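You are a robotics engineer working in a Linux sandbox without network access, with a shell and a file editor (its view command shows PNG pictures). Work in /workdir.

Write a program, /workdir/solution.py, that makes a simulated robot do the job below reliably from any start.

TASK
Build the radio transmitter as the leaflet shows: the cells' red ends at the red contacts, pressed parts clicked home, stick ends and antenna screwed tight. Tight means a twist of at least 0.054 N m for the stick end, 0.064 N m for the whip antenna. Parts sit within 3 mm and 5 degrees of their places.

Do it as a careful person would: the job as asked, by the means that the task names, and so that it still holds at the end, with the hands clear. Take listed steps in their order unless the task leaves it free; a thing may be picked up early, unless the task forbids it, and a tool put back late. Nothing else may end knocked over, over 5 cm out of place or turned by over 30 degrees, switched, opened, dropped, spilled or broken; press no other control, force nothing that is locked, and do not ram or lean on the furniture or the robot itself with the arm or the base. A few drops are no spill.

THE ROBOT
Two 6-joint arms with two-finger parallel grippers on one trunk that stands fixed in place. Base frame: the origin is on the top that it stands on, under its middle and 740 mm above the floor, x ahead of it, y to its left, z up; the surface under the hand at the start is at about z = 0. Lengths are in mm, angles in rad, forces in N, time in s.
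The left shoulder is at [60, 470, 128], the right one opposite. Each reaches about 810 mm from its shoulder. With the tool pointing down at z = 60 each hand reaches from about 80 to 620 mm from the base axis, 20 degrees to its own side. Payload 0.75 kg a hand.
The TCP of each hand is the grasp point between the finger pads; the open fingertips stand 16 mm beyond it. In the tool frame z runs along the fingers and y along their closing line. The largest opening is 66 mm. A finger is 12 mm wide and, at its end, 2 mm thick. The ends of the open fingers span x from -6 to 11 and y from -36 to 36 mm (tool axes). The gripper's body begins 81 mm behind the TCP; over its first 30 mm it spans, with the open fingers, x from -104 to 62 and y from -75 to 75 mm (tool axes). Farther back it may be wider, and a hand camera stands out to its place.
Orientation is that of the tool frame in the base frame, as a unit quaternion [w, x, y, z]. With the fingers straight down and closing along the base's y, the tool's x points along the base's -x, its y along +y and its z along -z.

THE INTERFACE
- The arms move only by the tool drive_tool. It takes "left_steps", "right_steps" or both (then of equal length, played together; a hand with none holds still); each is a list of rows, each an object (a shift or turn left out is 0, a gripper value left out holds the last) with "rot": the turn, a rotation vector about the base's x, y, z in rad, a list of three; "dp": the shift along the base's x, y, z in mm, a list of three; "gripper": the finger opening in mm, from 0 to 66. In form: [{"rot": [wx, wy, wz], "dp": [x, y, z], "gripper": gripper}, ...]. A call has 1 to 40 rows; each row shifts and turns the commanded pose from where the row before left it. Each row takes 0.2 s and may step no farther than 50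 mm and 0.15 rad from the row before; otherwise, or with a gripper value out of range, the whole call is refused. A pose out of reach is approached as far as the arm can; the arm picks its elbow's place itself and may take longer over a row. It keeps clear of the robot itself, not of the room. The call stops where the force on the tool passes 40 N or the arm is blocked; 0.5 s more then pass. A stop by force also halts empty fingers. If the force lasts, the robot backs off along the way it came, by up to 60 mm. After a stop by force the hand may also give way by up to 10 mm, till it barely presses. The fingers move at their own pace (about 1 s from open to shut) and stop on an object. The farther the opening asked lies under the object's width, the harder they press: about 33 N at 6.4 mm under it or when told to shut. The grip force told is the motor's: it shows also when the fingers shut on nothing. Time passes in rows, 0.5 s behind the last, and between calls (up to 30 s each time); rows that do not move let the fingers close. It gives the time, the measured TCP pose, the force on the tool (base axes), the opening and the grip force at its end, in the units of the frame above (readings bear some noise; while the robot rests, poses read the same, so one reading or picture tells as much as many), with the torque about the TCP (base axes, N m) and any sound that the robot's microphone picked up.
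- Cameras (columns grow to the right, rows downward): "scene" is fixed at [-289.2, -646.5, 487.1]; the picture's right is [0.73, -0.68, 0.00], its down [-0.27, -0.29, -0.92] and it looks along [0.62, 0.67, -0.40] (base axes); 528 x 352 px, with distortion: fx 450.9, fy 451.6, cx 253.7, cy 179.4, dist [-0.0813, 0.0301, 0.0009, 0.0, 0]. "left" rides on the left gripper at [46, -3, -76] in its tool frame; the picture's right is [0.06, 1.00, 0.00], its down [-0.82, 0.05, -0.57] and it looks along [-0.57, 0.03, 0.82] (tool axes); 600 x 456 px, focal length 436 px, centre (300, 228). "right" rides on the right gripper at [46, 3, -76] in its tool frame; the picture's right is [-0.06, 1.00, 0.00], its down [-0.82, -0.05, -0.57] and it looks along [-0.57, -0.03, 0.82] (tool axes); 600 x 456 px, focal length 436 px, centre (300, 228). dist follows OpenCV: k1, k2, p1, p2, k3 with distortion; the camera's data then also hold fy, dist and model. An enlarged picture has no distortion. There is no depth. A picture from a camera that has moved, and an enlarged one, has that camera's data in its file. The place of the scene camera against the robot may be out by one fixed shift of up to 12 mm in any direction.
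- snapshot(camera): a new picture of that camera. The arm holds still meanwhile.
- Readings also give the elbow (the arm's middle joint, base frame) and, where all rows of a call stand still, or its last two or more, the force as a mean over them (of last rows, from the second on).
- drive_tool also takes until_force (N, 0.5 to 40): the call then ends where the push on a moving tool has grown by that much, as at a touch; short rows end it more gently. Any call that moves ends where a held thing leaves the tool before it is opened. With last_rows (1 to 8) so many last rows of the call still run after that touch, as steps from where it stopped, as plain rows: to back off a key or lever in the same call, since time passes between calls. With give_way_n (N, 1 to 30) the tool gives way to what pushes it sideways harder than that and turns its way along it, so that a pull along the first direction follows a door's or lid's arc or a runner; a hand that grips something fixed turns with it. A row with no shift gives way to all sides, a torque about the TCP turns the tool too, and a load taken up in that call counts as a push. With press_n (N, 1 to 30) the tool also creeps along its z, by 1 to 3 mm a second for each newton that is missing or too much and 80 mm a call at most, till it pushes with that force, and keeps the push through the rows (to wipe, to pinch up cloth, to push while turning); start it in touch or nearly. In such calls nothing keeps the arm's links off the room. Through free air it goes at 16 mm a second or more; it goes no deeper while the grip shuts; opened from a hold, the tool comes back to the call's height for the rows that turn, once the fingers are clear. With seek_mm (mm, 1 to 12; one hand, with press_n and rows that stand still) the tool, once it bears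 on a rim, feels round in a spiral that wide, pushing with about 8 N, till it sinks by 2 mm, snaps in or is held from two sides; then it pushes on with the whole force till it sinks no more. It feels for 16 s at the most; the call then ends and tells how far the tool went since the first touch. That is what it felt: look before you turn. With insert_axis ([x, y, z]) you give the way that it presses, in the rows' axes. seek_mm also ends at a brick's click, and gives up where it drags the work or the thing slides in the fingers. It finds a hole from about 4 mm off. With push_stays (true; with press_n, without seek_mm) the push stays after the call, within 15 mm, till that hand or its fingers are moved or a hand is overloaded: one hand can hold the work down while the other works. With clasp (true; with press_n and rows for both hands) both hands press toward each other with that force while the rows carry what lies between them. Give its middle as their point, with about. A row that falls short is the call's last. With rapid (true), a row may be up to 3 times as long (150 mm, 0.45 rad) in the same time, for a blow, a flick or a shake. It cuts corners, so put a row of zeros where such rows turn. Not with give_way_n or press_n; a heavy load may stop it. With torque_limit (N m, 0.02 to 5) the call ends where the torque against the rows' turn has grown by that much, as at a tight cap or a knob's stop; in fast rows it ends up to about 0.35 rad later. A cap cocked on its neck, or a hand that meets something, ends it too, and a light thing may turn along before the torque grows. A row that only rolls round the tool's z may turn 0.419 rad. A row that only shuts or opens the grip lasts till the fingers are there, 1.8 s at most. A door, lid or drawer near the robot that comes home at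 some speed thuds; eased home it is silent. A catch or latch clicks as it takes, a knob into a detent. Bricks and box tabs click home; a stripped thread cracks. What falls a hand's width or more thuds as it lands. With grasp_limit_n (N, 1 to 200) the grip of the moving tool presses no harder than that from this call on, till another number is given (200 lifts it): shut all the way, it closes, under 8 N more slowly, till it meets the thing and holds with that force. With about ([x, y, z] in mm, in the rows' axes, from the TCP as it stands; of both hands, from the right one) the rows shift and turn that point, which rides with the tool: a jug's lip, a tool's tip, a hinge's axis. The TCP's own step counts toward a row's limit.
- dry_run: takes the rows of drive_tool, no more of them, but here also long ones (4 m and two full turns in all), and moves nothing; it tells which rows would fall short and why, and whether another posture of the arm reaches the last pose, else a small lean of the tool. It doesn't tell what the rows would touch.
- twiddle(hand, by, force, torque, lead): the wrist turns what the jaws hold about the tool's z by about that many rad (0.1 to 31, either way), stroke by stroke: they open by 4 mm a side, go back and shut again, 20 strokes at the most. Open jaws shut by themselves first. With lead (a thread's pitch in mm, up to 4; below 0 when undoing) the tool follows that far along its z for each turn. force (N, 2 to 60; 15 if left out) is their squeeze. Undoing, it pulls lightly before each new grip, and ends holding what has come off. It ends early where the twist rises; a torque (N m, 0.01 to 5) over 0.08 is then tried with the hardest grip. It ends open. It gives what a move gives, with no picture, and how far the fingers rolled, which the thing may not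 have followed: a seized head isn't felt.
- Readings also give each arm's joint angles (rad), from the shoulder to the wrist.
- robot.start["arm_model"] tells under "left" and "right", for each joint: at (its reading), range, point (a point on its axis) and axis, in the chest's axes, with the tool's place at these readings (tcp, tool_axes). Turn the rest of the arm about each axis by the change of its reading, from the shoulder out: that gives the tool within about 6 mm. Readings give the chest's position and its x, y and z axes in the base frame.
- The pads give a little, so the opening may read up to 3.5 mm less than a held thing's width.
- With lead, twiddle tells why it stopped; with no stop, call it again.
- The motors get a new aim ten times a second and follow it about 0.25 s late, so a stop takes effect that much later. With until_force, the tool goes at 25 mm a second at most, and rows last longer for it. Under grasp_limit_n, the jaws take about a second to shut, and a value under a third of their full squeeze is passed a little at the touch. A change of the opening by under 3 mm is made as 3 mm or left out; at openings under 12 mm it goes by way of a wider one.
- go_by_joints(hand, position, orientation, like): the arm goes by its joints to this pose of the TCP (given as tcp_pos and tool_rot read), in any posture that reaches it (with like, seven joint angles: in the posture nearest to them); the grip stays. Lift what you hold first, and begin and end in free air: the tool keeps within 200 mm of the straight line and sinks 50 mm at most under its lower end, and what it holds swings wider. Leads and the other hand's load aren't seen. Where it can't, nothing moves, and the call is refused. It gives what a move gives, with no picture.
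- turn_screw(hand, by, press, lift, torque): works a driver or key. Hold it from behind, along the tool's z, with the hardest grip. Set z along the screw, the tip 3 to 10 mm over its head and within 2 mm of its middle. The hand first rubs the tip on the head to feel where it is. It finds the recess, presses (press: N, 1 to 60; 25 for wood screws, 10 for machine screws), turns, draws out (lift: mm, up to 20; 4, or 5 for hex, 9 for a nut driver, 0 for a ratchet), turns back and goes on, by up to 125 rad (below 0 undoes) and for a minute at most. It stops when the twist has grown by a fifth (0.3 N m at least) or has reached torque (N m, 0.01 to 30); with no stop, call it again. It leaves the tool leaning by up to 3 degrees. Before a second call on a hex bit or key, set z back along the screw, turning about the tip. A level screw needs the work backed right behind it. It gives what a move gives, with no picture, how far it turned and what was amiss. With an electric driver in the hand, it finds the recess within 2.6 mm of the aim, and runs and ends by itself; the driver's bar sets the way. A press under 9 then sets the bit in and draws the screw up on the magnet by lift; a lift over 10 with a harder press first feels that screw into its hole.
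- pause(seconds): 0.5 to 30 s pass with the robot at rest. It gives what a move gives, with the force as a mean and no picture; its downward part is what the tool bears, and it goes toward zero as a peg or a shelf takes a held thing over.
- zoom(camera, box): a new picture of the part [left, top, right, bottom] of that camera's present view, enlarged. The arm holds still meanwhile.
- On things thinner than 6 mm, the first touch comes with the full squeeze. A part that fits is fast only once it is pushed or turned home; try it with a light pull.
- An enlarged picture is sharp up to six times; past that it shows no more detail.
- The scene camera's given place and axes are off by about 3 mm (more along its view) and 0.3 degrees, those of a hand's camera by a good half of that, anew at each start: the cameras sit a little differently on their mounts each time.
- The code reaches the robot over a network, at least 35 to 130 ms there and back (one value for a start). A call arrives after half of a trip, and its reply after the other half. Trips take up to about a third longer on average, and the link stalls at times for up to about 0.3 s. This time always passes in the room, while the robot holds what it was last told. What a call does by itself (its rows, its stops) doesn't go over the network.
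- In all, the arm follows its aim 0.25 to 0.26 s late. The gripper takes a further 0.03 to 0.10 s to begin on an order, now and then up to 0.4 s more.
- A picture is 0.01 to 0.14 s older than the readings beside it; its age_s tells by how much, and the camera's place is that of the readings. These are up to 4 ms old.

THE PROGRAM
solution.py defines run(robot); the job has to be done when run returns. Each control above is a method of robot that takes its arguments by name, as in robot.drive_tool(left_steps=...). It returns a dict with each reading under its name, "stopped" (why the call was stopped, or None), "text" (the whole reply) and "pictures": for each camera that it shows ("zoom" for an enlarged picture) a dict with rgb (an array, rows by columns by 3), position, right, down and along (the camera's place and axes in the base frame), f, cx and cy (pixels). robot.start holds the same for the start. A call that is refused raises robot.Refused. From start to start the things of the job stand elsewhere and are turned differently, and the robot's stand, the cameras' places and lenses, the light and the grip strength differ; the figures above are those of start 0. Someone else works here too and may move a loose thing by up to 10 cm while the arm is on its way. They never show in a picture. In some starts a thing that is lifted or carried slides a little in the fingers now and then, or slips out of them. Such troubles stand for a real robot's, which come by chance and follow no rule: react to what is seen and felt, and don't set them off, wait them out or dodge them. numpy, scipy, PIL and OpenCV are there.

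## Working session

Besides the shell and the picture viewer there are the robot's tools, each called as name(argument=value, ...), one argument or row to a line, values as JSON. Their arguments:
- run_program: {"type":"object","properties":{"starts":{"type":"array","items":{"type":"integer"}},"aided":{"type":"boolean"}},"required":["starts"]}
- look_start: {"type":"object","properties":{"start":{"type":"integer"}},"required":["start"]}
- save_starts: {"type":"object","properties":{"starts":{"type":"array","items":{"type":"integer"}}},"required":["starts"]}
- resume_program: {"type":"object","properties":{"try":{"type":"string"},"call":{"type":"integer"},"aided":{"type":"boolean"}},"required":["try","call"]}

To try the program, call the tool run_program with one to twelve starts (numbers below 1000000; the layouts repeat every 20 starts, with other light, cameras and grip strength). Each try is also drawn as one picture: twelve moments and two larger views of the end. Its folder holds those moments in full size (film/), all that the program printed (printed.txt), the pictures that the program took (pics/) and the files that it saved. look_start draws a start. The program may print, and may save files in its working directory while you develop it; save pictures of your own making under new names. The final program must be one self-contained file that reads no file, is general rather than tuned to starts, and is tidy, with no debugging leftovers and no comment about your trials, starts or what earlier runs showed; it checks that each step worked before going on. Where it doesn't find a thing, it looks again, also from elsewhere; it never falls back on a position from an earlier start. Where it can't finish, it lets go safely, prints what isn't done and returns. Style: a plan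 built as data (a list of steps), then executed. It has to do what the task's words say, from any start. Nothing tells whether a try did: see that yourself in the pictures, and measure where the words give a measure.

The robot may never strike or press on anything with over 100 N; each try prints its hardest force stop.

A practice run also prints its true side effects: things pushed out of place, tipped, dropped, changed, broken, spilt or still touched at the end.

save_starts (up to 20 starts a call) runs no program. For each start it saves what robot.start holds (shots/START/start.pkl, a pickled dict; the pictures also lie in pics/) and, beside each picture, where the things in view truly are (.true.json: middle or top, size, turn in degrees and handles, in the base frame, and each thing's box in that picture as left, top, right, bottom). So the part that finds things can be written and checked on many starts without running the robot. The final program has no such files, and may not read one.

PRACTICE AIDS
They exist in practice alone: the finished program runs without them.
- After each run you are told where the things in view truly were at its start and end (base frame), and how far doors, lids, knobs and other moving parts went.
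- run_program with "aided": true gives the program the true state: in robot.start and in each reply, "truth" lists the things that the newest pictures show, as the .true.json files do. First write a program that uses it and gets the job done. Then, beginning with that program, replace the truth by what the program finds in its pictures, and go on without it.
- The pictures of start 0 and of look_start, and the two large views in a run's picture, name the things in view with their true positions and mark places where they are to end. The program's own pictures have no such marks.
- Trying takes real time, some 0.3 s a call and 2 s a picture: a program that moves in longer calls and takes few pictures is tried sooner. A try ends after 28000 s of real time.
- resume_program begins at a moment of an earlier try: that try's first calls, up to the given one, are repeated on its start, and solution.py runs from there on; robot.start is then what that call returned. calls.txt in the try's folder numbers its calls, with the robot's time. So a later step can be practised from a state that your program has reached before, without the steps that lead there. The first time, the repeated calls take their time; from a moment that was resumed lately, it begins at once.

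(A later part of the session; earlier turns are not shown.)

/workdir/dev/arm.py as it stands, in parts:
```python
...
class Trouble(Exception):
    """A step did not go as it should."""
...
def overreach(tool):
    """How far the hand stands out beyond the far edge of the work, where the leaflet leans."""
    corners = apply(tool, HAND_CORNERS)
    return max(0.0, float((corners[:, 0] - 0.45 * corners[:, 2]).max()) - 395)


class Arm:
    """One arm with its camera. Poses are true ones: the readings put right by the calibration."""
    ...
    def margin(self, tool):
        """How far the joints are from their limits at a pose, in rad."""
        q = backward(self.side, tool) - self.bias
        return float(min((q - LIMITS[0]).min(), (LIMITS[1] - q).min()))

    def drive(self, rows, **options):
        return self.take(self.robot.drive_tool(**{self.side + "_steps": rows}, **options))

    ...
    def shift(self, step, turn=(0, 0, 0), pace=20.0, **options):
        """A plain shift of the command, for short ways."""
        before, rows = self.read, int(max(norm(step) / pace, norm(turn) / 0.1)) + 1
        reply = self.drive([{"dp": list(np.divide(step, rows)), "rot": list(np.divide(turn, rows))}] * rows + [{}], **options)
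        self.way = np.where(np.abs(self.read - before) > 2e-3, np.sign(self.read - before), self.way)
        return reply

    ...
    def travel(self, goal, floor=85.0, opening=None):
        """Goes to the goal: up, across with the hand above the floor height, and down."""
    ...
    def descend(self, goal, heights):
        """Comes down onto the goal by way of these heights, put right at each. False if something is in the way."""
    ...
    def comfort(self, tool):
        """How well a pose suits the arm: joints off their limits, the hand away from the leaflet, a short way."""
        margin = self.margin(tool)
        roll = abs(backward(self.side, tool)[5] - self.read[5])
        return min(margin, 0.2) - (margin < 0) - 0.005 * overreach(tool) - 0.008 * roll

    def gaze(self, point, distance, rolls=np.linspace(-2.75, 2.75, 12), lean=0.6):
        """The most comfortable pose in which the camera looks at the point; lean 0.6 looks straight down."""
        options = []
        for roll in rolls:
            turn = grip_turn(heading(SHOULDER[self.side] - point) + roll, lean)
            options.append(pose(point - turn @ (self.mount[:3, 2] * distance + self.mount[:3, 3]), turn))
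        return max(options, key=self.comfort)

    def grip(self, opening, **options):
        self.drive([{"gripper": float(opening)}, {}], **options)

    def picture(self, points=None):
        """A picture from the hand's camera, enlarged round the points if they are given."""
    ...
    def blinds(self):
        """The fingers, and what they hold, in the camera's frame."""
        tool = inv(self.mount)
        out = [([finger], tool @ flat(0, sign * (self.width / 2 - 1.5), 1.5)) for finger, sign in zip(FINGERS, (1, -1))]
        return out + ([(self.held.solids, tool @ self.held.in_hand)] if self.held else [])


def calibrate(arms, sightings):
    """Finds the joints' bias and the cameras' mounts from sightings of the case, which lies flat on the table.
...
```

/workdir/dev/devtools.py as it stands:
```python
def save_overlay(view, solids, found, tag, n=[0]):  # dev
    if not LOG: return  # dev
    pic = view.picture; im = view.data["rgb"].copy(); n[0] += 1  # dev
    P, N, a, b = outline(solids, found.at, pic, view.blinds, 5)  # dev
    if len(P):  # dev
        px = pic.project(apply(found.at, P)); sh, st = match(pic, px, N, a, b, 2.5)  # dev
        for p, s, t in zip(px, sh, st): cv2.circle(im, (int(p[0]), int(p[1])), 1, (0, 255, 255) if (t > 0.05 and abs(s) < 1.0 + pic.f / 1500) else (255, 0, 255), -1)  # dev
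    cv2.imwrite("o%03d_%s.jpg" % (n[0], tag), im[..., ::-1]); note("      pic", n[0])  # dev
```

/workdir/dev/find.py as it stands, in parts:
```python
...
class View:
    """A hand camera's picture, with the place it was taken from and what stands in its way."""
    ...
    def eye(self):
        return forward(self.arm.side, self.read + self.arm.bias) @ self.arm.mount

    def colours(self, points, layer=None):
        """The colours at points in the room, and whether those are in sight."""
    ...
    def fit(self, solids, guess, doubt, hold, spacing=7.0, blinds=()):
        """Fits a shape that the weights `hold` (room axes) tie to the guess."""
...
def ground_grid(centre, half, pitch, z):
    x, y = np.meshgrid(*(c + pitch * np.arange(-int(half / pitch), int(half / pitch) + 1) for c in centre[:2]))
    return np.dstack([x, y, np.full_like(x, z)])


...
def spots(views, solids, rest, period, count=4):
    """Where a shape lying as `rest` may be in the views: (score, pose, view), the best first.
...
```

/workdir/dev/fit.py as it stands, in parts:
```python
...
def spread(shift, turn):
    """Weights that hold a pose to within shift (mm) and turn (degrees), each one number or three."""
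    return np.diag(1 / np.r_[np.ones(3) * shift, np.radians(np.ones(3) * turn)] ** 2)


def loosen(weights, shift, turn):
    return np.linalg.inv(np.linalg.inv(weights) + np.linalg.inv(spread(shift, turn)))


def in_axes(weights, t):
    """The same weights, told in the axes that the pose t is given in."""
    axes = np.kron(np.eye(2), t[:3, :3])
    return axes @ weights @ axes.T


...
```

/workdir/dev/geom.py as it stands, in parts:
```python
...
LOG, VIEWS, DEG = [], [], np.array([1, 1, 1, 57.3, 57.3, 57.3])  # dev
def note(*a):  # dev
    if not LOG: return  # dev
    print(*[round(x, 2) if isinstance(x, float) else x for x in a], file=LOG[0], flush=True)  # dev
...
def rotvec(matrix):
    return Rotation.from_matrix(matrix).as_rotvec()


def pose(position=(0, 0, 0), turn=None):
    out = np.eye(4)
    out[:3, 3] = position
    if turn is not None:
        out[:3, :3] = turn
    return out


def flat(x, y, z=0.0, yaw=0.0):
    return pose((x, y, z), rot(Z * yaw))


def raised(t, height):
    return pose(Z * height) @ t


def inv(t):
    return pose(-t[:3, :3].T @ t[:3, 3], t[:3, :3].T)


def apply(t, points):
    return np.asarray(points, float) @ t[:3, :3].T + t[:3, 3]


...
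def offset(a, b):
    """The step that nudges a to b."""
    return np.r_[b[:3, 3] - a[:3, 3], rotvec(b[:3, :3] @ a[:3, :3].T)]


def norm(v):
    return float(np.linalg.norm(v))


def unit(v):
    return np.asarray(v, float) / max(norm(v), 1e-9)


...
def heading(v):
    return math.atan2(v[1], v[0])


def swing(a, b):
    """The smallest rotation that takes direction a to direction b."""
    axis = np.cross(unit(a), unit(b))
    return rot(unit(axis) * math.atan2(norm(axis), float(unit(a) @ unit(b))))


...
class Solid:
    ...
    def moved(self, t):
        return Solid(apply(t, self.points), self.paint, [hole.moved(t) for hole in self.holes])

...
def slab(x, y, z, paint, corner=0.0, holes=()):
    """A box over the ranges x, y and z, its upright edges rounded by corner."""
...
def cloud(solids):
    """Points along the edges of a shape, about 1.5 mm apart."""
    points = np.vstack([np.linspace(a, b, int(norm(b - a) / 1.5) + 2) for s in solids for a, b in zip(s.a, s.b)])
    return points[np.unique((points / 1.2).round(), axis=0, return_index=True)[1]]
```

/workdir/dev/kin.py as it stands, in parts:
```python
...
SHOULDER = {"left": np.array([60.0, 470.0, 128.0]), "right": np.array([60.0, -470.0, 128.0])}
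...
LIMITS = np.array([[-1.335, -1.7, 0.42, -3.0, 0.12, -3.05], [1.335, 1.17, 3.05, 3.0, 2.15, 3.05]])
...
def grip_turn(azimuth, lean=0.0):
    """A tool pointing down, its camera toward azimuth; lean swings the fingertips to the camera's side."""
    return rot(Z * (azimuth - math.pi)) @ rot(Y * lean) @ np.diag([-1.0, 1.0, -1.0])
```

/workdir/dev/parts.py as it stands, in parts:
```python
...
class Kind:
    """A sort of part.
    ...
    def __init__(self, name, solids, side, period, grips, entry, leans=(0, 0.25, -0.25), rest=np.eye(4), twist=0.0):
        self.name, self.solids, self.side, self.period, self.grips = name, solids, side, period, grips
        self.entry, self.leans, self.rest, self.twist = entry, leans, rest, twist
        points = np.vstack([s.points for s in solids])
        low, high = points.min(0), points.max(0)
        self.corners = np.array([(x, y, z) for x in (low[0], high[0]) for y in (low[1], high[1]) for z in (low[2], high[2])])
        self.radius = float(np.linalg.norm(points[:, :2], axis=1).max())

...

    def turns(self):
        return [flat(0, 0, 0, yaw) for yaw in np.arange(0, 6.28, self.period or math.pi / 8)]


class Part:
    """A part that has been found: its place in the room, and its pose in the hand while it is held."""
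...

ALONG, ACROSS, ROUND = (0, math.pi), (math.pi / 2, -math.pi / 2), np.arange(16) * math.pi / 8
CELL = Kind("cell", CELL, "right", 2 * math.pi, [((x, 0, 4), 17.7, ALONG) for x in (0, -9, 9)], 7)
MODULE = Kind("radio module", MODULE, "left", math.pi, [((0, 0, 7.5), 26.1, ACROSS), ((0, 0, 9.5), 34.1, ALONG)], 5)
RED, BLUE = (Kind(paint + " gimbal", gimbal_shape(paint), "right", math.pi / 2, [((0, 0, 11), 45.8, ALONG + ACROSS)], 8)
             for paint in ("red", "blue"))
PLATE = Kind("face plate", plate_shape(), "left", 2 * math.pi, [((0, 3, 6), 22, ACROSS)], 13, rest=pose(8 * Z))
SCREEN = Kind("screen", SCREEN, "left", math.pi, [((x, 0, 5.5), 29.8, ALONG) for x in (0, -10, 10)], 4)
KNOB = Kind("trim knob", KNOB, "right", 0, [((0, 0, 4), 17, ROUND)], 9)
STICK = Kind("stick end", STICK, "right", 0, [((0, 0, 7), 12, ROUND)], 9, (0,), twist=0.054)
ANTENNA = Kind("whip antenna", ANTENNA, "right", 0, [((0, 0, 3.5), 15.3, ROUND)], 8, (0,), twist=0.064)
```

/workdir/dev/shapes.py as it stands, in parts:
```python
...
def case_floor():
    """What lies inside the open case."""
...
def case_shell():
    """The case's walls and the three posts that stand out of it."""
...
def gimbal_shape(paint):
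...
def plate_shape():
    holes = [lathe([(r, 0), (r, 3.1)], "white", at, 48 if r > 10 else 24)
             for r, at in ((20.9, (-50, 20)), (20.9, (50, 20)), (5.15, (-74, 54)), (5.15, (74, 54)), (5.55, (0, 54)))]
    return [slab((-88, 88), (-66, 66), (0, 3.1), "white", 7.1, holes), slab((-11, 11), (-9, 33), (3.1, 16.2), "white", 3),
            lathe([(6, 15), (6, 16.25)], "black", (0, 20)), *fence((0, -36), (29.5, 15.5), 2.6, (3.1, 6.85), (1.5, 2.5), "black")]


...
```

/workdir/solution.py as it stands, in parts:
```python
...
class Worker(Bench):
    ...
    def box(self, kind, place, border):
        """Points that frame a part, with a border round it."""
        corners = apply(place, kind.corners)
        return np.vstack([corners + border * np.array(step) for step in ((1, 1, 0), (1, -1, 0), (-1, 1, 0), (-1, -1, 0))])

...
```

```bash
cd /workdir/dev; python3 - <<'E'
s=open('parts.py').read()
a=s.index('ALONG, ACROSS')
s=s[:a]+'''ALONG, ACROSS, ROUND = (0, math.pi), (math.pi / 2, -math.pi / 2), np.arange(16) * math.pi / 8
CASE_FLOOR, CASE_SHELL = case_floor(), case_shell()
CASE = Kind("case", CASE_FLOOR + CASE_SHELL, None, 2 * math.pi,
            [((0, -64.5, 19), 3, ALONG), ((-28, 64.5, 19), 3, ALONG), ((28, 64.5, 19), 3, ALONG)], 0)
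CELL = Kind("cell", CELL, "right", 2 * math.pi, [((x, 0, 4), 17.7, ALONG) for x in range(-27, 28, 3)], 7)
MODULE = Kind("radio module", MODULE, "left", math.pi, [((0, y, 7.5), 26.1, ACROSS) for y in (-9, 0, 9)]
              + [((x, 0, 9.5), 34.1, ALONG) for x in (-6, 0, 6)], 5)
RED, BLUE = (Kind(paint + " gimbal", gimbal_shape(paint), "right", math.pi / 2, [((0, 0, 11), 45.8, ALONG + ACROSS)], 8)
             for paint in ("red", "blue"))
PLATE = Kind("face plate", plate_shape(), "left", 2 * math.pi, [((0, 3, 6), 22, ACROSS)], 13, rest=pose(8 * Z))
SCREEN = Kind("screen", SCREEN, "left", math.pi, [((x, 0, 5.5), 29.8, ALONG) for x in range(-21, 22, 7)]
              + [((0, 0, 5.5), 58, ACROSS)], 4)
KNOB = Kind("trim knob", KNOB, "right", 0, [((0, 0, 4), 17, ROUND)], 9)
STICK = Kind("stick end", STICK, "right", 0, [((0, 0, 7), 12, ROUND)], 9, (0,), twist=0.054)
ANTENNA = Kind("whip antenna", ANTENNA, "right", 0, [((0, 0, 3.5), 15.3, ROUND)], 8, (0,), twist=0.064)
'''
s=s.replace('''        points = np.vstack([s.points for s in solids])
        low, high = points.min(0), points.max(0)
''','''        self.points = cloud(solids)
        low, high = self.points.min(0), self.points.max(0)
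''').replace("np.linalg.norm(points[:, :2], axis=1)","np.linalg.norm(self.points[:, :2], axis=1)")
s=s.replace('''    def turns(self):
''','''    def box(self, place, border):
        """Points that frame the part at a place, with a border round it."""
        return np.vstack([apply(place, self.corners) + (x, y, 0) for x in (-border, border) for y in (-border, border)])

    def turns(self):
''')
open('parts.py','w').write(s)
E
cat > bench.py <<'E'
from find import *
from parts import *

# ---------------------------------------------------------------- knowing the bench

CASE_BOX = [slab((-96, 96), (-68, 68), (0, 36), "blind"), slab((-85, 85), (10, 64), (36, 64), "blind")]
TABLE = ground_grid((300, 0), 540, 3.0, 8.0)[:, 100:-100]


class Bench:
    """The two arms and what is known of the case and of the table round it."""

    def __init__(self, robot):
        self.arms = self.left, self.right = Arm(robot, "left"), Arm(robot, "right")
        self.case, self.stand, self.sightings = None, 0, []
        self.solids, self.points = CASE.solids, CASE.points
        self.views, self.busy = [], None

    def use(self, arm):
        """Clears the other arm out of the way."""
        if self.busy is not arm:
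            self.park(self.left if arm is self.right else self.right)
            self.busy = arm
        return arm

    def park(self, arm):
        sign = 1 if arm is self.left else -1
        arm.travel(pose((260, 440 * sign, 200), grip_turn(math.pi)), floor=125)

    def search_case(self, arm):
        """Looks down from high up, at one place after another, till it sees the case."""
        places = [(290, 20), (250, -40), (250, 90), (370, 60), (370, -50), (180, 20), (290, -170), (290, 200)]
        for x, y in ([self.case[:2, 3]] if self.case is not None else []) + places:
            for height in (300, 230):
                goal = max((arm.gaze(np.array([x, y, 10.0]), height, lean=lean) for lean in (0.6, 0.45)), key=arm.comfort)
                if arm.margin(goal) < 0:
                    break
                arm.travel(goal, opening=66)
                view = View(arm)
                candidates = spots([view], self.solids, np.eye(4), 2 * math.pi, 2)
                for score, at, _ in candidates:
                    found = max((view.fit(self.solids, raised(at, dz), 8, spread(15, 5), 10) for dz in (-3, -15, 9)),
                                key=lambda f: f.share)
                    note("case?", arm.side, score, found.share, found.count, found.place[:3, 3])  # dev
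                    if found.share > 0.5 and found.count > 100:
                        return view, found
                if not candidates or candidates[0][0] < 0.2:
                    break
                x, y = candidates[0][1][:2, 3]
        raise Trouble("the case is not to be seen")

    def learn(self, arm, view, found):
        self.sightings.append((arm, view.read, found, self.stand))
        self.case = calibrate(self.arms, self.sightings)[self.stand]

    def study_case(self, arm, angles):
        """Calibrates the arm on the case, seen with the wrist at the given rolls and leans."""
        self.use(arm)
        known = any(s[0] is arm and s[3] == self.stand for s in self.sightings)
        if not known:
            self.learn(arm, *self.search_case(arm))
        for roll, lean in angles:
            goal = arm.gaze(self.case[:3, 3] + 10 * Z, 200, roll + np.linspace(-0.45, 0.45, 7), lean)
            if arm.margin(goal) > 0.01:
                arm.travel(goal)
                view = View(arm)
                found = view.fit(self.solids, self.case, 5, spread(15, 5))
                note("study", arm.side, roll, lean, found.share, found.count, offset(self.case, found.place) * DEG)  # dev
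                if found.share > 0.5 and found.count > 80:
                    self.learn(arm, view, found)

    def survey(self, arm):
        """Pictures of the arm's side of the table from above, the case left out."""
        self.use(arm)
        sign = 1 if arm is self.left else -1
        self.views = [v for v in self.views if v.arm is not arm]
        for x, y in (200, 90), (370, 90), (380, 230), (200, 230), (230, 370), (390, 370):
            arm.travel(arm.gaze(np.array([x, sign * y, 0.0]), 280), opening=66)
            view = View(arm)
            view.blinds.append((CASE_BOX, inv(view.eye) @ self.case))
            view.case = self.case
            self.views.append(view)

    def open_space(self):
        """For each point of TABLE, how far it is from anything but the case."""
        seen, taken = np.zeros((2,) + TABLE.shape[:2], bool)
        for view in self.views:
            creases, clear = view.colours(TABLE, view.picture.creases())
            seen |= clear | (np.abs(apply(inv(view.case), TABLE)[..., :2]) < (125, 100)).all(-1)
            taken |= clear & (creases > 0.5)
        seen = cv2.morphologyEx(np.uint8(seen), cv2.MORPH_CLOSE, np.ones((15, 15))) > 0
        return 3 * cv2.distanceTransform(np.uint8(seen & ~taken), cv2.DIST_L2, 5)
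E
cat > work.py <<'E'
from bench import *

# ---------------------------------------------------------------- handling parts


def room(tool, width, points):
    """How far each finger can open beyond a width before it meets one of the points."""
    x, y, z = apply(inv(tool), points).T
    back = 16 - z
    if np.any((back > 88) & (x > -112) & (x < 70) & (np.abs(y) < 83)):
        return np.full(2, -10.0)
    near = (back > -1.5) & (np.abs(x - 3) < 7 + 0.25 * back)
    gap = np.abs(y) - width / 2 - 1.9 - 0.28 * np.maximum(back, 0)
    return np.array([gap[near & (side * y > width / 2 - 1)].min(initial=16.0) for side in (1, -1)])


def within(points, centre, radius):
    return points[np.linalg.norm(points[:, :2] - centre[:2], axis=1) < radius]


class Worker(Bench):
    def __init__(self, robot):
        super().__init__(robot)
        self.gone, self.tall = [], {}

    def survey(self, arm):
        super().survey(arm)
        for kind in (RED, BLUE, ANTENNA):
            if kind.side == arm.side and all(kind is not k for k, _ in self.gone):
                for _, at, _ in spots(self.views, kind.solids, kind.rest, kind.period, 1):
                    self.tall[kind] = apply(raised(at, 3), kind.points[::4])

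    def obstacles(self, but=None):
        """Points on the case and on the tall parts that wait in the tray."""
        return np.vstack([apply(self.case, self.points[self.points[:, 2] > 25][::3])]
                         + [points for kind, points in self.tall.items() if kind is not but])

    def clutter(self, view, part):
        """Points on whatever the picture shows close round a part, taken to be as high as a tray's rim."""
        centre = part.place[:3, 3]
        grid = ground_grid(centre, part.kind.radius + 22, 0.7, 15.0)
        creases, clear = view.colours(grid, view.picture.creases())
        own = np.zeros(grid.shape[:2], np.uint8)
        for solid in part.solids:
            outline_ = (apply(part.place, solid.points)[:, :2] - grid[0, 0, :2]) / 0.7
            cv2.fillConvexPoly(own, cv2.convexHull(np.int32(outline_.round())), 1)
        points = grid[clear & (creases > 0.5) & (cv2.distanceTransform(1 - own, cv2.DIST_L2, 5) * 0.7 > 2.6)]
        return np.vstack([points + Z, points - 4 * Z])

    def inspect(self, arm, kind, guess):
        """Takes a close look from above at a place where a part may be."""
        centre = apply(guess, kind.corners.mean(0))
        goal = max((arm.gaze(centre, 175 + kind.radius * 0.6, lean=lean) for lean in (0.6, 0.45)), key=arm.comfort)
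        if arm.margin(goal) < 0 or overreach(goal) > 10:
            return None
        arm.travel(goal, opening=66)
        view = View(arm, kind.box(guess, 18))
        view.blinds.append((CASE_BOX, inv(view.eye) @ self.case))
        fits = [view.fit(kind.solids, at, 3, spread((6, 6, 3), (4, 4, 10)))
                for _, at, _ in spots([view], kind.solids, kind.rest, kind.period, 2)]
        found = max(fits, key=lambda f: f.share * min(f.count, 60), default=None)
        note("inspect", kind.name, guess[:3, 3], [(round(f.share, 2), f.count, f.place[:3, 3]) for f in fits])  # dev
        if found: save_overlay(view, kind.solids, found, "inspect")  # dev
        if found is None or found.share < 0.55 or found.count < 30:
            return None
        part = Part(kind, found.place, found.hold)
        part.place = self.level(part, found.place)
        part.around = np.vstack([self.clutter(view, part), within(self.obstacles(kind), centre, 220)])
        return part

    def locate(self, kind):
        arm = self.left if kind.side == "left" else self.right
        for attempt in range(3):
            self.use(arm)
            if attempt:
                self.survey(arm)
            candidates = spots([v for v in self.views if v.arm is arm], kind.solids, kind.rest, kind.period, 5)
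            for score, at, _ in candidates:
                if score > 0.8 * candidates[0][0] and all(norm(at[:2, 3] - spot) > 12 for k, spot in self.gone if k is kind):
                    part = self.inspect(arm, kind, at)
                    if part:
                        return arm, part
        raise Trouble("the %s is not to be seen" % kind.name)

    def grasps(self, arm, part):
        """The ways to take a part where it lies: (score, grasp, width), the best first."""
        options = []
        for grasp, width in part.kind.grasps():
            take = part.place @ grasp
            gap = min(room(take, width, part.around).min(), 70 - width)
            score = min(arm.comfort(take), arm.comfort(raised(take, 35))) + 0.02 * min(gap, 8) + 0.1 * min(gap - 3, 0) \
                - 0.2 * abs(grasp[2, 0]) - 0.004 * norm(apply(grasp, (3, 0, 16))[:2])
            options.append((score, grasp, width))
        return sorted(options, key=lambda o: -o[0])

    def choose(self, arm, part, seat):
        """The best grasp for taking a part straight to its seat: (score, grasp, width, the seat's turn that suits)."""
        kind, best = part.kind, (-np.inf,)
        points = within(self.points, seat[:3, 3], 130)
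        probes = [(15, y, 40) for y in (-70, -50, -30, 30, 50, 70)]
        for ease, grasp, width in self.grasps(arm, part)[:40]:
            for turn in kind.turns():
                at = seat @ turn @ grasp
                put = self.case @ at
                gap = room(at, width, points).min()
                in_sight = (np.abs(apply(at, probes)[:, :2]) < (92, 70)).all(1).mean()
                score = ease + min(arm.comfort(put), arm.comfort(raised(put, kind.entry + 30))) - 0.25 \
                    + 0.05 * in_sight + 0.015 * min(gap, 5) - (gap < 2)
                best = max(best, (score, grasp, width, seat @ turn), key=lambda b: b[0])
        note("choose", best[0], best[2], best[1][:3, 3], best[1][:3, 0], best[3][:3, 0], "pick alone", self.grasps(arm, part)[0][0])  # dev
        return best

    def level(self, part, place):
        """A fitted pose with the turn that the part's shape leaves open set straight."""
        if part.kind is CELL:
            x = place[:3, 0]
            y = unit(np.cross(Z, x))
            return pose(apply(place, 9 * Z) - 9 * np.cross(x, y), np.c_[x, y, np.cross(x, y)])
        return place

    def pick(self, arm, part, grasp, width):
        kind = part.kind
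        gaps = np.clip(room(part.place @ grasp, width, part.around) / 2 + 0.4, 1.2, min(7, (66 - width) / 2))
        opening, aside = width + gaps.sum(), pose(Y * (gaps[0] - gaps[1]) / 2)
        arm.travel(raised(part.place @ grasp @ aside, 32), opening=max(opening, min(66, width + 14)))
        view = View(arm, kind.box(part.place, 6))
        found = view.fit(part.solids, part.place, 2.5, loosen(part.hold, 0.7, 0.3))
        note("hover", gaps, found.share, found.count, offset(part.place, found.place) * DEG, found.place[:3, 3], rotvec(found.place[:3, :3]) * 57.3)  # dev
        save_overlay(view, part.solids, found, "hover")  # dev
        if found.share < 0.5:
            raise Trouble("the %s has moved" % kind.name)
        part.place = self.level(part, found.place)
        if arm.width > opening + 1.5:
            arm.grip(opening)
        if not arm.descend(part.place @ grasp @ aside, (22, 13, 7, 3, 0)):
            arm.shift(30 * Z)
            raise Trouble("the fingers met something beside the %s" % kind.name)
        part.in_hand = inv(arm.tool) @ part.place
        part.in_hand[1, 3] -= apply(part.in_hand, grasp[:3, 3])[1]
        arm.grip(0)
        note("gripped", arm.width, width, arm.force)  # dev
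        if not -4.5 < arm.width - width < 1.5:
            arm.grip(opening)
            arm.shift(30 * Z)
            raise Trouble("the fingers missed the %s" % kind.name)
        arm.held, part.width = part, width
        self.gone.append((kind, part.place[:2, 3]))
        self.tall.pop(kind, None)
        arm.shift(22 * Z, pace=6)

    def set_down(self, arm, place, floor=85.0):
        """Carries the held part to a bare place, lowers it till it touches and lets go."""
        part = arm.held
        goal = place @ inv(part.in_hand)
        arm.travel(raised(goal, 22), floor)
        arm.descend(goal, (14, 9))
        arm.shift(-14 * Z, pace=1.5, until_force=4)
        note("set down", offset(goal, arm.tool) * DEG, arm.force, arm.reply["stopped"])  # dev
        part.place = arm.tool @ part.in_hand
        arm.grip(min(66, part.width + 12))
        arm.held = None
        arm.shift(35 * Z, pace=10)

    def stage(self, arm, part, grasp, width, rest, suits):
        """Moves a part to a bare spot near by, to lie as `rest` in the direction that suits best."""
        kind, space = part.kind, self.open_space()
        from_case = np.linalg.norm(np.maximum(np.abs(apply(inv(self.case), TABLE)[..., :2]) - (94, 66), 0), axis=-1)
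        distance = np.linalg.norm(TABLE[..., :2] - part.place[:2, 3], axis=-1)
        reach = np.linalg.norm(TABLE[..., :2] - SHOULDER[arm.side][:2], axis=-1)
        worth = np.minimum(np.minimum(space, from_case - 20), kind.radius + 28) - 0.04 * distance - 0.06 * np.abs(reach - 330)
        worth[TABLE[..., 0] > 400] = -np.inf
        points, best = self.obstacles(kind), (-np.inf,)
        for k in np.argsort(-worth[::6, ::6], axis=None)[:16]:
            for yaw in ROUND:
                place = flat(*TABLE[::6, ::6].reshape(-1, 3)[k, :2], 0, yaw) @ rest
                score = 0.01 * worth[::6, ::6].flat[k] + min(arm.comfort(place @ grasp), arm.comfort(raised(place @ grasp, 40))) \
                    + suits(place) - (room(place @ grasp, width, points).min() < 8)
                best = max(best, (score, place), key=lambda b: b[0])
        note("stage", best[0], best[1][:3, 3])  # dev
        self.pick(arm, part, grasp, width)
        self.set_down(arm, best[1])
        return part.place

    def measure(self, arm):
        """Sees how the held part sits between the fingers."""
        part, arm.held = arm.held, None
        view = View(arm, part.kind.box(arm.tool @ part.in_hand, 3))
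        arm.held = part
        found = view.fit(part.solids, arm.tool @ part.in_hand, 2.5, in_axes(spread((2, 1, 1.2), (2, 3, 2)), arm.tool), 5)
        note("in hand", found.share, found.count, offset(part.in_hand, inv(arm.tool) @ found.place) * DEG, (inv(arm.tool) @ found.place)[:3, 3], arm.width)  # dev
        save_overlay(view, part.solids, found, "hand")  # dev
        part.in_hand = inv(arm.tool) @ found.place

    def sight(self, arm, points=None):
        """Puts the case's place right by a picture from where the hand is."""
        view = View(arm, points)
        found = view.fit(self.solids, self.case, 2, spread((2, 2, 0.7), (0.25, 0.25, 0.7)), 5)
        note("sight", found.share, found.count, offset(self.case, found.place) * DEG)  # dev
        save_overlay(view, self.solids, found, "case")  # dev
        self.case = found.place

    def aim(self, arm, seat):
        """The tool's pose that puts the held part on its seat."""
        part = arm.held
        place, now = self.case @ seat, arm.tool @ part.in_hand
        if not part.kind.period:
            place = pose(place[:3, 3], swing(now[:3, 2], place[:3, 2]) @ now[:3, :3])
        return place @ inv(part.in_hand)

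    def present(self, arm, seat):
        """Carries the held part to its seat and lowers it till it just enters."""
        kind = arm.held.kind
        arm.travel(raised(self.case @ seat @ inv(arm.held.in_hand), kind.entry + 24))
        self.measure(arm)
        self.sight(arm)
        arm.descend(self.aim(arm, seat), kind.entry + np.array([15, 8, 4, 2]))
        self.sight(arm)
        return arm.descend(self.aim(arm, seat), kind.entry + np.array([0.5, -1.5]))

    def ease(self, places, seats):
        """For places of the case (x, y, yaw), how far inside its arm's reach the worst of the seats lies, in mm."""
        margins = []
        for side, seat in seats:
            at = places[:, 0] + 1j * places[:, 1] + complex(*seat[:2, 3]) * np.exp(1j * places[:, 2]) - complex(*SHOULDER[side][:2])
            margins += [564 - np.abs(at), (LIMITS[1, 0] - np.abs(np.angle(at))) * np.abs(at), 410 - at.real - SHOULDER[side][0]]
        return np.min(margins, axis=0)

    def move_case(self, seats):
        """Sets the case where the arms reach all of the seats well."""
        places = np.stack(np.meshgrid(np.arange(200, 330, 5.0), np.arange(-90, 70, 5.0), np.radians(np.arange(0, 360, 10))), -1).reshape(-1, 3)
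        border = np.array([complex(x, y) for x in np.linspace(-94, 94, 25) for y in np.linspace(-66, 66, 19)])
        under = (places[:, :1] + 1j * places[:, 1:2] + border * np.exp(1j * places[:, 2:]) - complex(*TABLE[0, 0, :2])) / 3
        space = self.open_space()[under.imag.round().astype(int), np.maximum(under.real.round().astype(int), 0)].min(1)
        worth = np.minimum(self.ease(places, seats), 30) + 0.5 * np.minimum(space, 15) - 200 * (space < 4)
        x, y, yaw = places[worth.argmax()]
        goal = flat(x, y, self.case[2, 3], yaw)
        note("case goal", x, y, yaw * 57.3, worth.max(), space[worth.argmax()])  # dev
        part = Part(CASE, self.case, spread(1, 0.4))
        part.solids, part.around = self.solids, self.points[:0]
        options = [(min(arm.comfort(raised(at @ grasp, h)) for at in (self.case, goal) for h in (0, 40)) - 0.2 * abs(grasp[2, 0])
                    - 0.002 * abs(grasp[0, 3]), arm, grasp, width) for arm in self.arms for grasp, width in CASE.grasps()]
        score, arm, grasp, width = max(options, key=lambda o: o[0])
        note("case grasp", score, arm.side, grasp[:3, 3], grasp[:3, 0])  # dev
        self.use(arm)
        self.pick(arm, part, grasp, width)
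        self.set_down(arm, goal, 32)
        self.case, self.stand = part.place, self.stand + 1
        return arm
E
cat > e5.py <<'E'
def said(r): return [l for l in r['text'].split('\n') if not l.startswith(('left_','right_','chest','time'))]
def run(robot):
    LOG.append(open('log.txt','w')); b=Worker(robot); t=time.time()
    try:
        for a in b.arms: b.study_case(a,[(1.5,.5),(-1.5,.5),(0,.1),(2.4,.1),(-2.4,.1)]); b.survey(a)
        note('case',b.case[:3,3],heading(b.case[:3,0])*57.3)
        pickle.dump(dict(views=[(v.arm.side,v.data,v.eye) for v in b.views],cal={a.side:(a.bias,a.mount,a.read_mount) for a in b.arms},case=b.case,truth=robot.start.get('truth')),open('shots.pkl','wb'))
        P=[(CELL,flat(-42,-38,10.3)),(CELL,flat(42,-38,10.3)),(MODULE,flat(0,16,6.5)),(RED,flat(-50,20,6.5)),(BLUE,flat(50,20,6.5)),(PLATE,flat(0,0,30)),(SCREEN,flat(0,-36,33.1)),(KNOB,flat(-74,54,34)),(KNOB,flat(74,54,34))]
        cv2.imwrite('space.png',np.uint8(np.clip(b.open_space()*8,0,255)))
        arm=b.move_case([(k.side,s) for k,s in P]); c0=b.case
        for a in sorted(b.arms,key=lambda a:a is b.right): b.study_case(a,[(1.1,0.1),(-1.1,0.1)])
        note('case',b.case[:3,3],heading(b.case[:3,0])*57.3,offset(c0,b.case)*DEG)
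        for kind,seat in P:
            note('=====',kind.name,time.time()-t)
            arm,part=b.locate(kind); score,grasp,width,seat2=b.choose(arm,part,seat)
            s2,g2,w2=b.grasps(arm,part)[0]
            if score<s2-.25:
                part=b.inspect(arm,kind,b.stage(arm,part,g2,w2,kind.rest,lambda p:0)); score,grasp,width,seat2=b.choose(arm,part,seat)
            seat=seat2; b.pick(arm,part,grasp,width)
            b.present(arm,seat); goal=b.aim(arm,seat)
            for F in(6,12,18,25):
                r=arm.drive([{}]*5,press_n=F,insert_axis=[0,0,-1]); note('press',F,offset(goal,arm.tool)*DEG,arm.force,arm.width,said(r),{k:v for k,v in r.items() if 'sound' in k})
                if 'click' in r['text']: break
            arm.grip(width+6); arm.held=None; note('open',said(arm.reply)); arm.shift(35*Z,pace=10)
            v=View(arm,kind.box(b.case@seat,25)); c=v.fit(b.solids,b.case,2,spread((2,2,.7),(.25,.25,.7)),5,[(kind.solids,b.case@seat)])
            f=v.fit(kind.solids,c.place@seat,2,spread(2,2),5,[(b.solids,c.place)]); save_overlay(v,kind.solids,f,'set')
            note('set',c.share,offset(b.case,c.place)*DEG,f.share,offset(seat,inv(c.place)@f.place)*DEG,[(x['name'],x['centre'],x['yaw'],x['foot_top_z']) for x in robot.snapshot(camera=arm.side)['truth'] if kind.name in x['name']])
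            b.solids=(b.solids if kind is not PLATE else b.solids[len(CASE_FLOOR):])+[s.moved(seat) for s in kind.solids]; b.points=np.vstack([b.points,apply(seat,kind.points)])
    except Exception: note(traceback.format_exc())
E
cat > b.sh <<'E'
#!/bin/bash
cd /workdir/dev; ./mk.sh geom.py kin.py fit.py shapes.py arm.py find.py parts.py bench.py devtools.py work.py "$@"; cd ..; python3 -c "import solution"
E
chmod +x b.sh; time ./b.sh e5.py
```

```text
real	0m0.483s
user	0m0.614s
sys	0m0.038s
```

run_program(
  starts=[1],
  aided=true,
)

```text
start 1: the program ran to its end; ended at 580 s after 417 calls; force stops 1, the hardest at 40 N; side effects: none; picture: runs/016_start1/film.png
truly, at the start (base frame, mm): transmitter case middle [235.0, -2.0, 22.0], turned -127.0 degrees; red gimbal middle [364.0, -188.0, 28.0], turned -91.0 degrees; blue gimbal middle [362.0, -268.0, 28.0], turned -91.0 degrees; face plate middle [300.0, 261.0, 19.0], turned -85.0 degrees; screen middle [183.0, 295.0, 12.0], turned -85.0 degrees; radio module middle [206.0, 189.0, 14.0], turned -130.0 degrees; stick end middle [294.0, -174.0, 16.0], turned -91.0 degrees; trim knob middle [275.0, -312.0, 13.0], turned -26.0 degrees; round cell middle [191.0, -277.0, 15.0], turned -80.0 degrees; stick end middle [262.0, -207.0, 12.0], turned 73.0 degrees; trim knob middle [431.0, -348.0, 8.0], turned 24.0 degrees; round cell middle [208.0, -353.0, 18.0], turned 31.0 degrees; whip antenna middle [361.0, -334.0, 40.0], turned -91.0 degrees; gimbal tray middle [292.0, -252.0, 8.0], turned -91.0 degrees; transmitter leaflet middle [537.0, -95.0, 133.0], turned -88.0 degrees; face plate tray middle [265.0, 257.0, 7.0], turned -85.0 degrees
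truly, at the end (base frame, mm): transmitter case middle [236.0, -8.0, 22.0], turned -129.0 degrees; red gimbal middle [283.0, 18.0, 28.0], turned 141.0 degrees; blue gimbal middle [220.0, -59.0, 28.0], turned 51.0 degrees; face plate middle [236.0, -8.0, 36.0], turned -129.0 degrees; screen middle [208.0, 15.0, 40.0], turned -129.0 degrees; stick end middle [294.0, -174.0, 16.0], turned -91.0 degrees; trim knob middle [324.0, 16.0, 43.0], turned -18.0 degrees; stick end middle [263.0, -205.0, 11.0], turned 75.0 degrees; trim knob middle [431.0, -348.0, 8.0], turned 24.0 degrees; whip antenna middle [361.0, -334.0, 40.0], turned -91.0 degrees; gimbal tray middle [292.0, -252.0, 8.0], turned -91.0 degrees; face plate tray middle [265.0, 257.0, 7.0], turned -85.0 degrees; transmitter leaflet middle [537.0, -95.0, 133.0], turned -88.0 degrees
```

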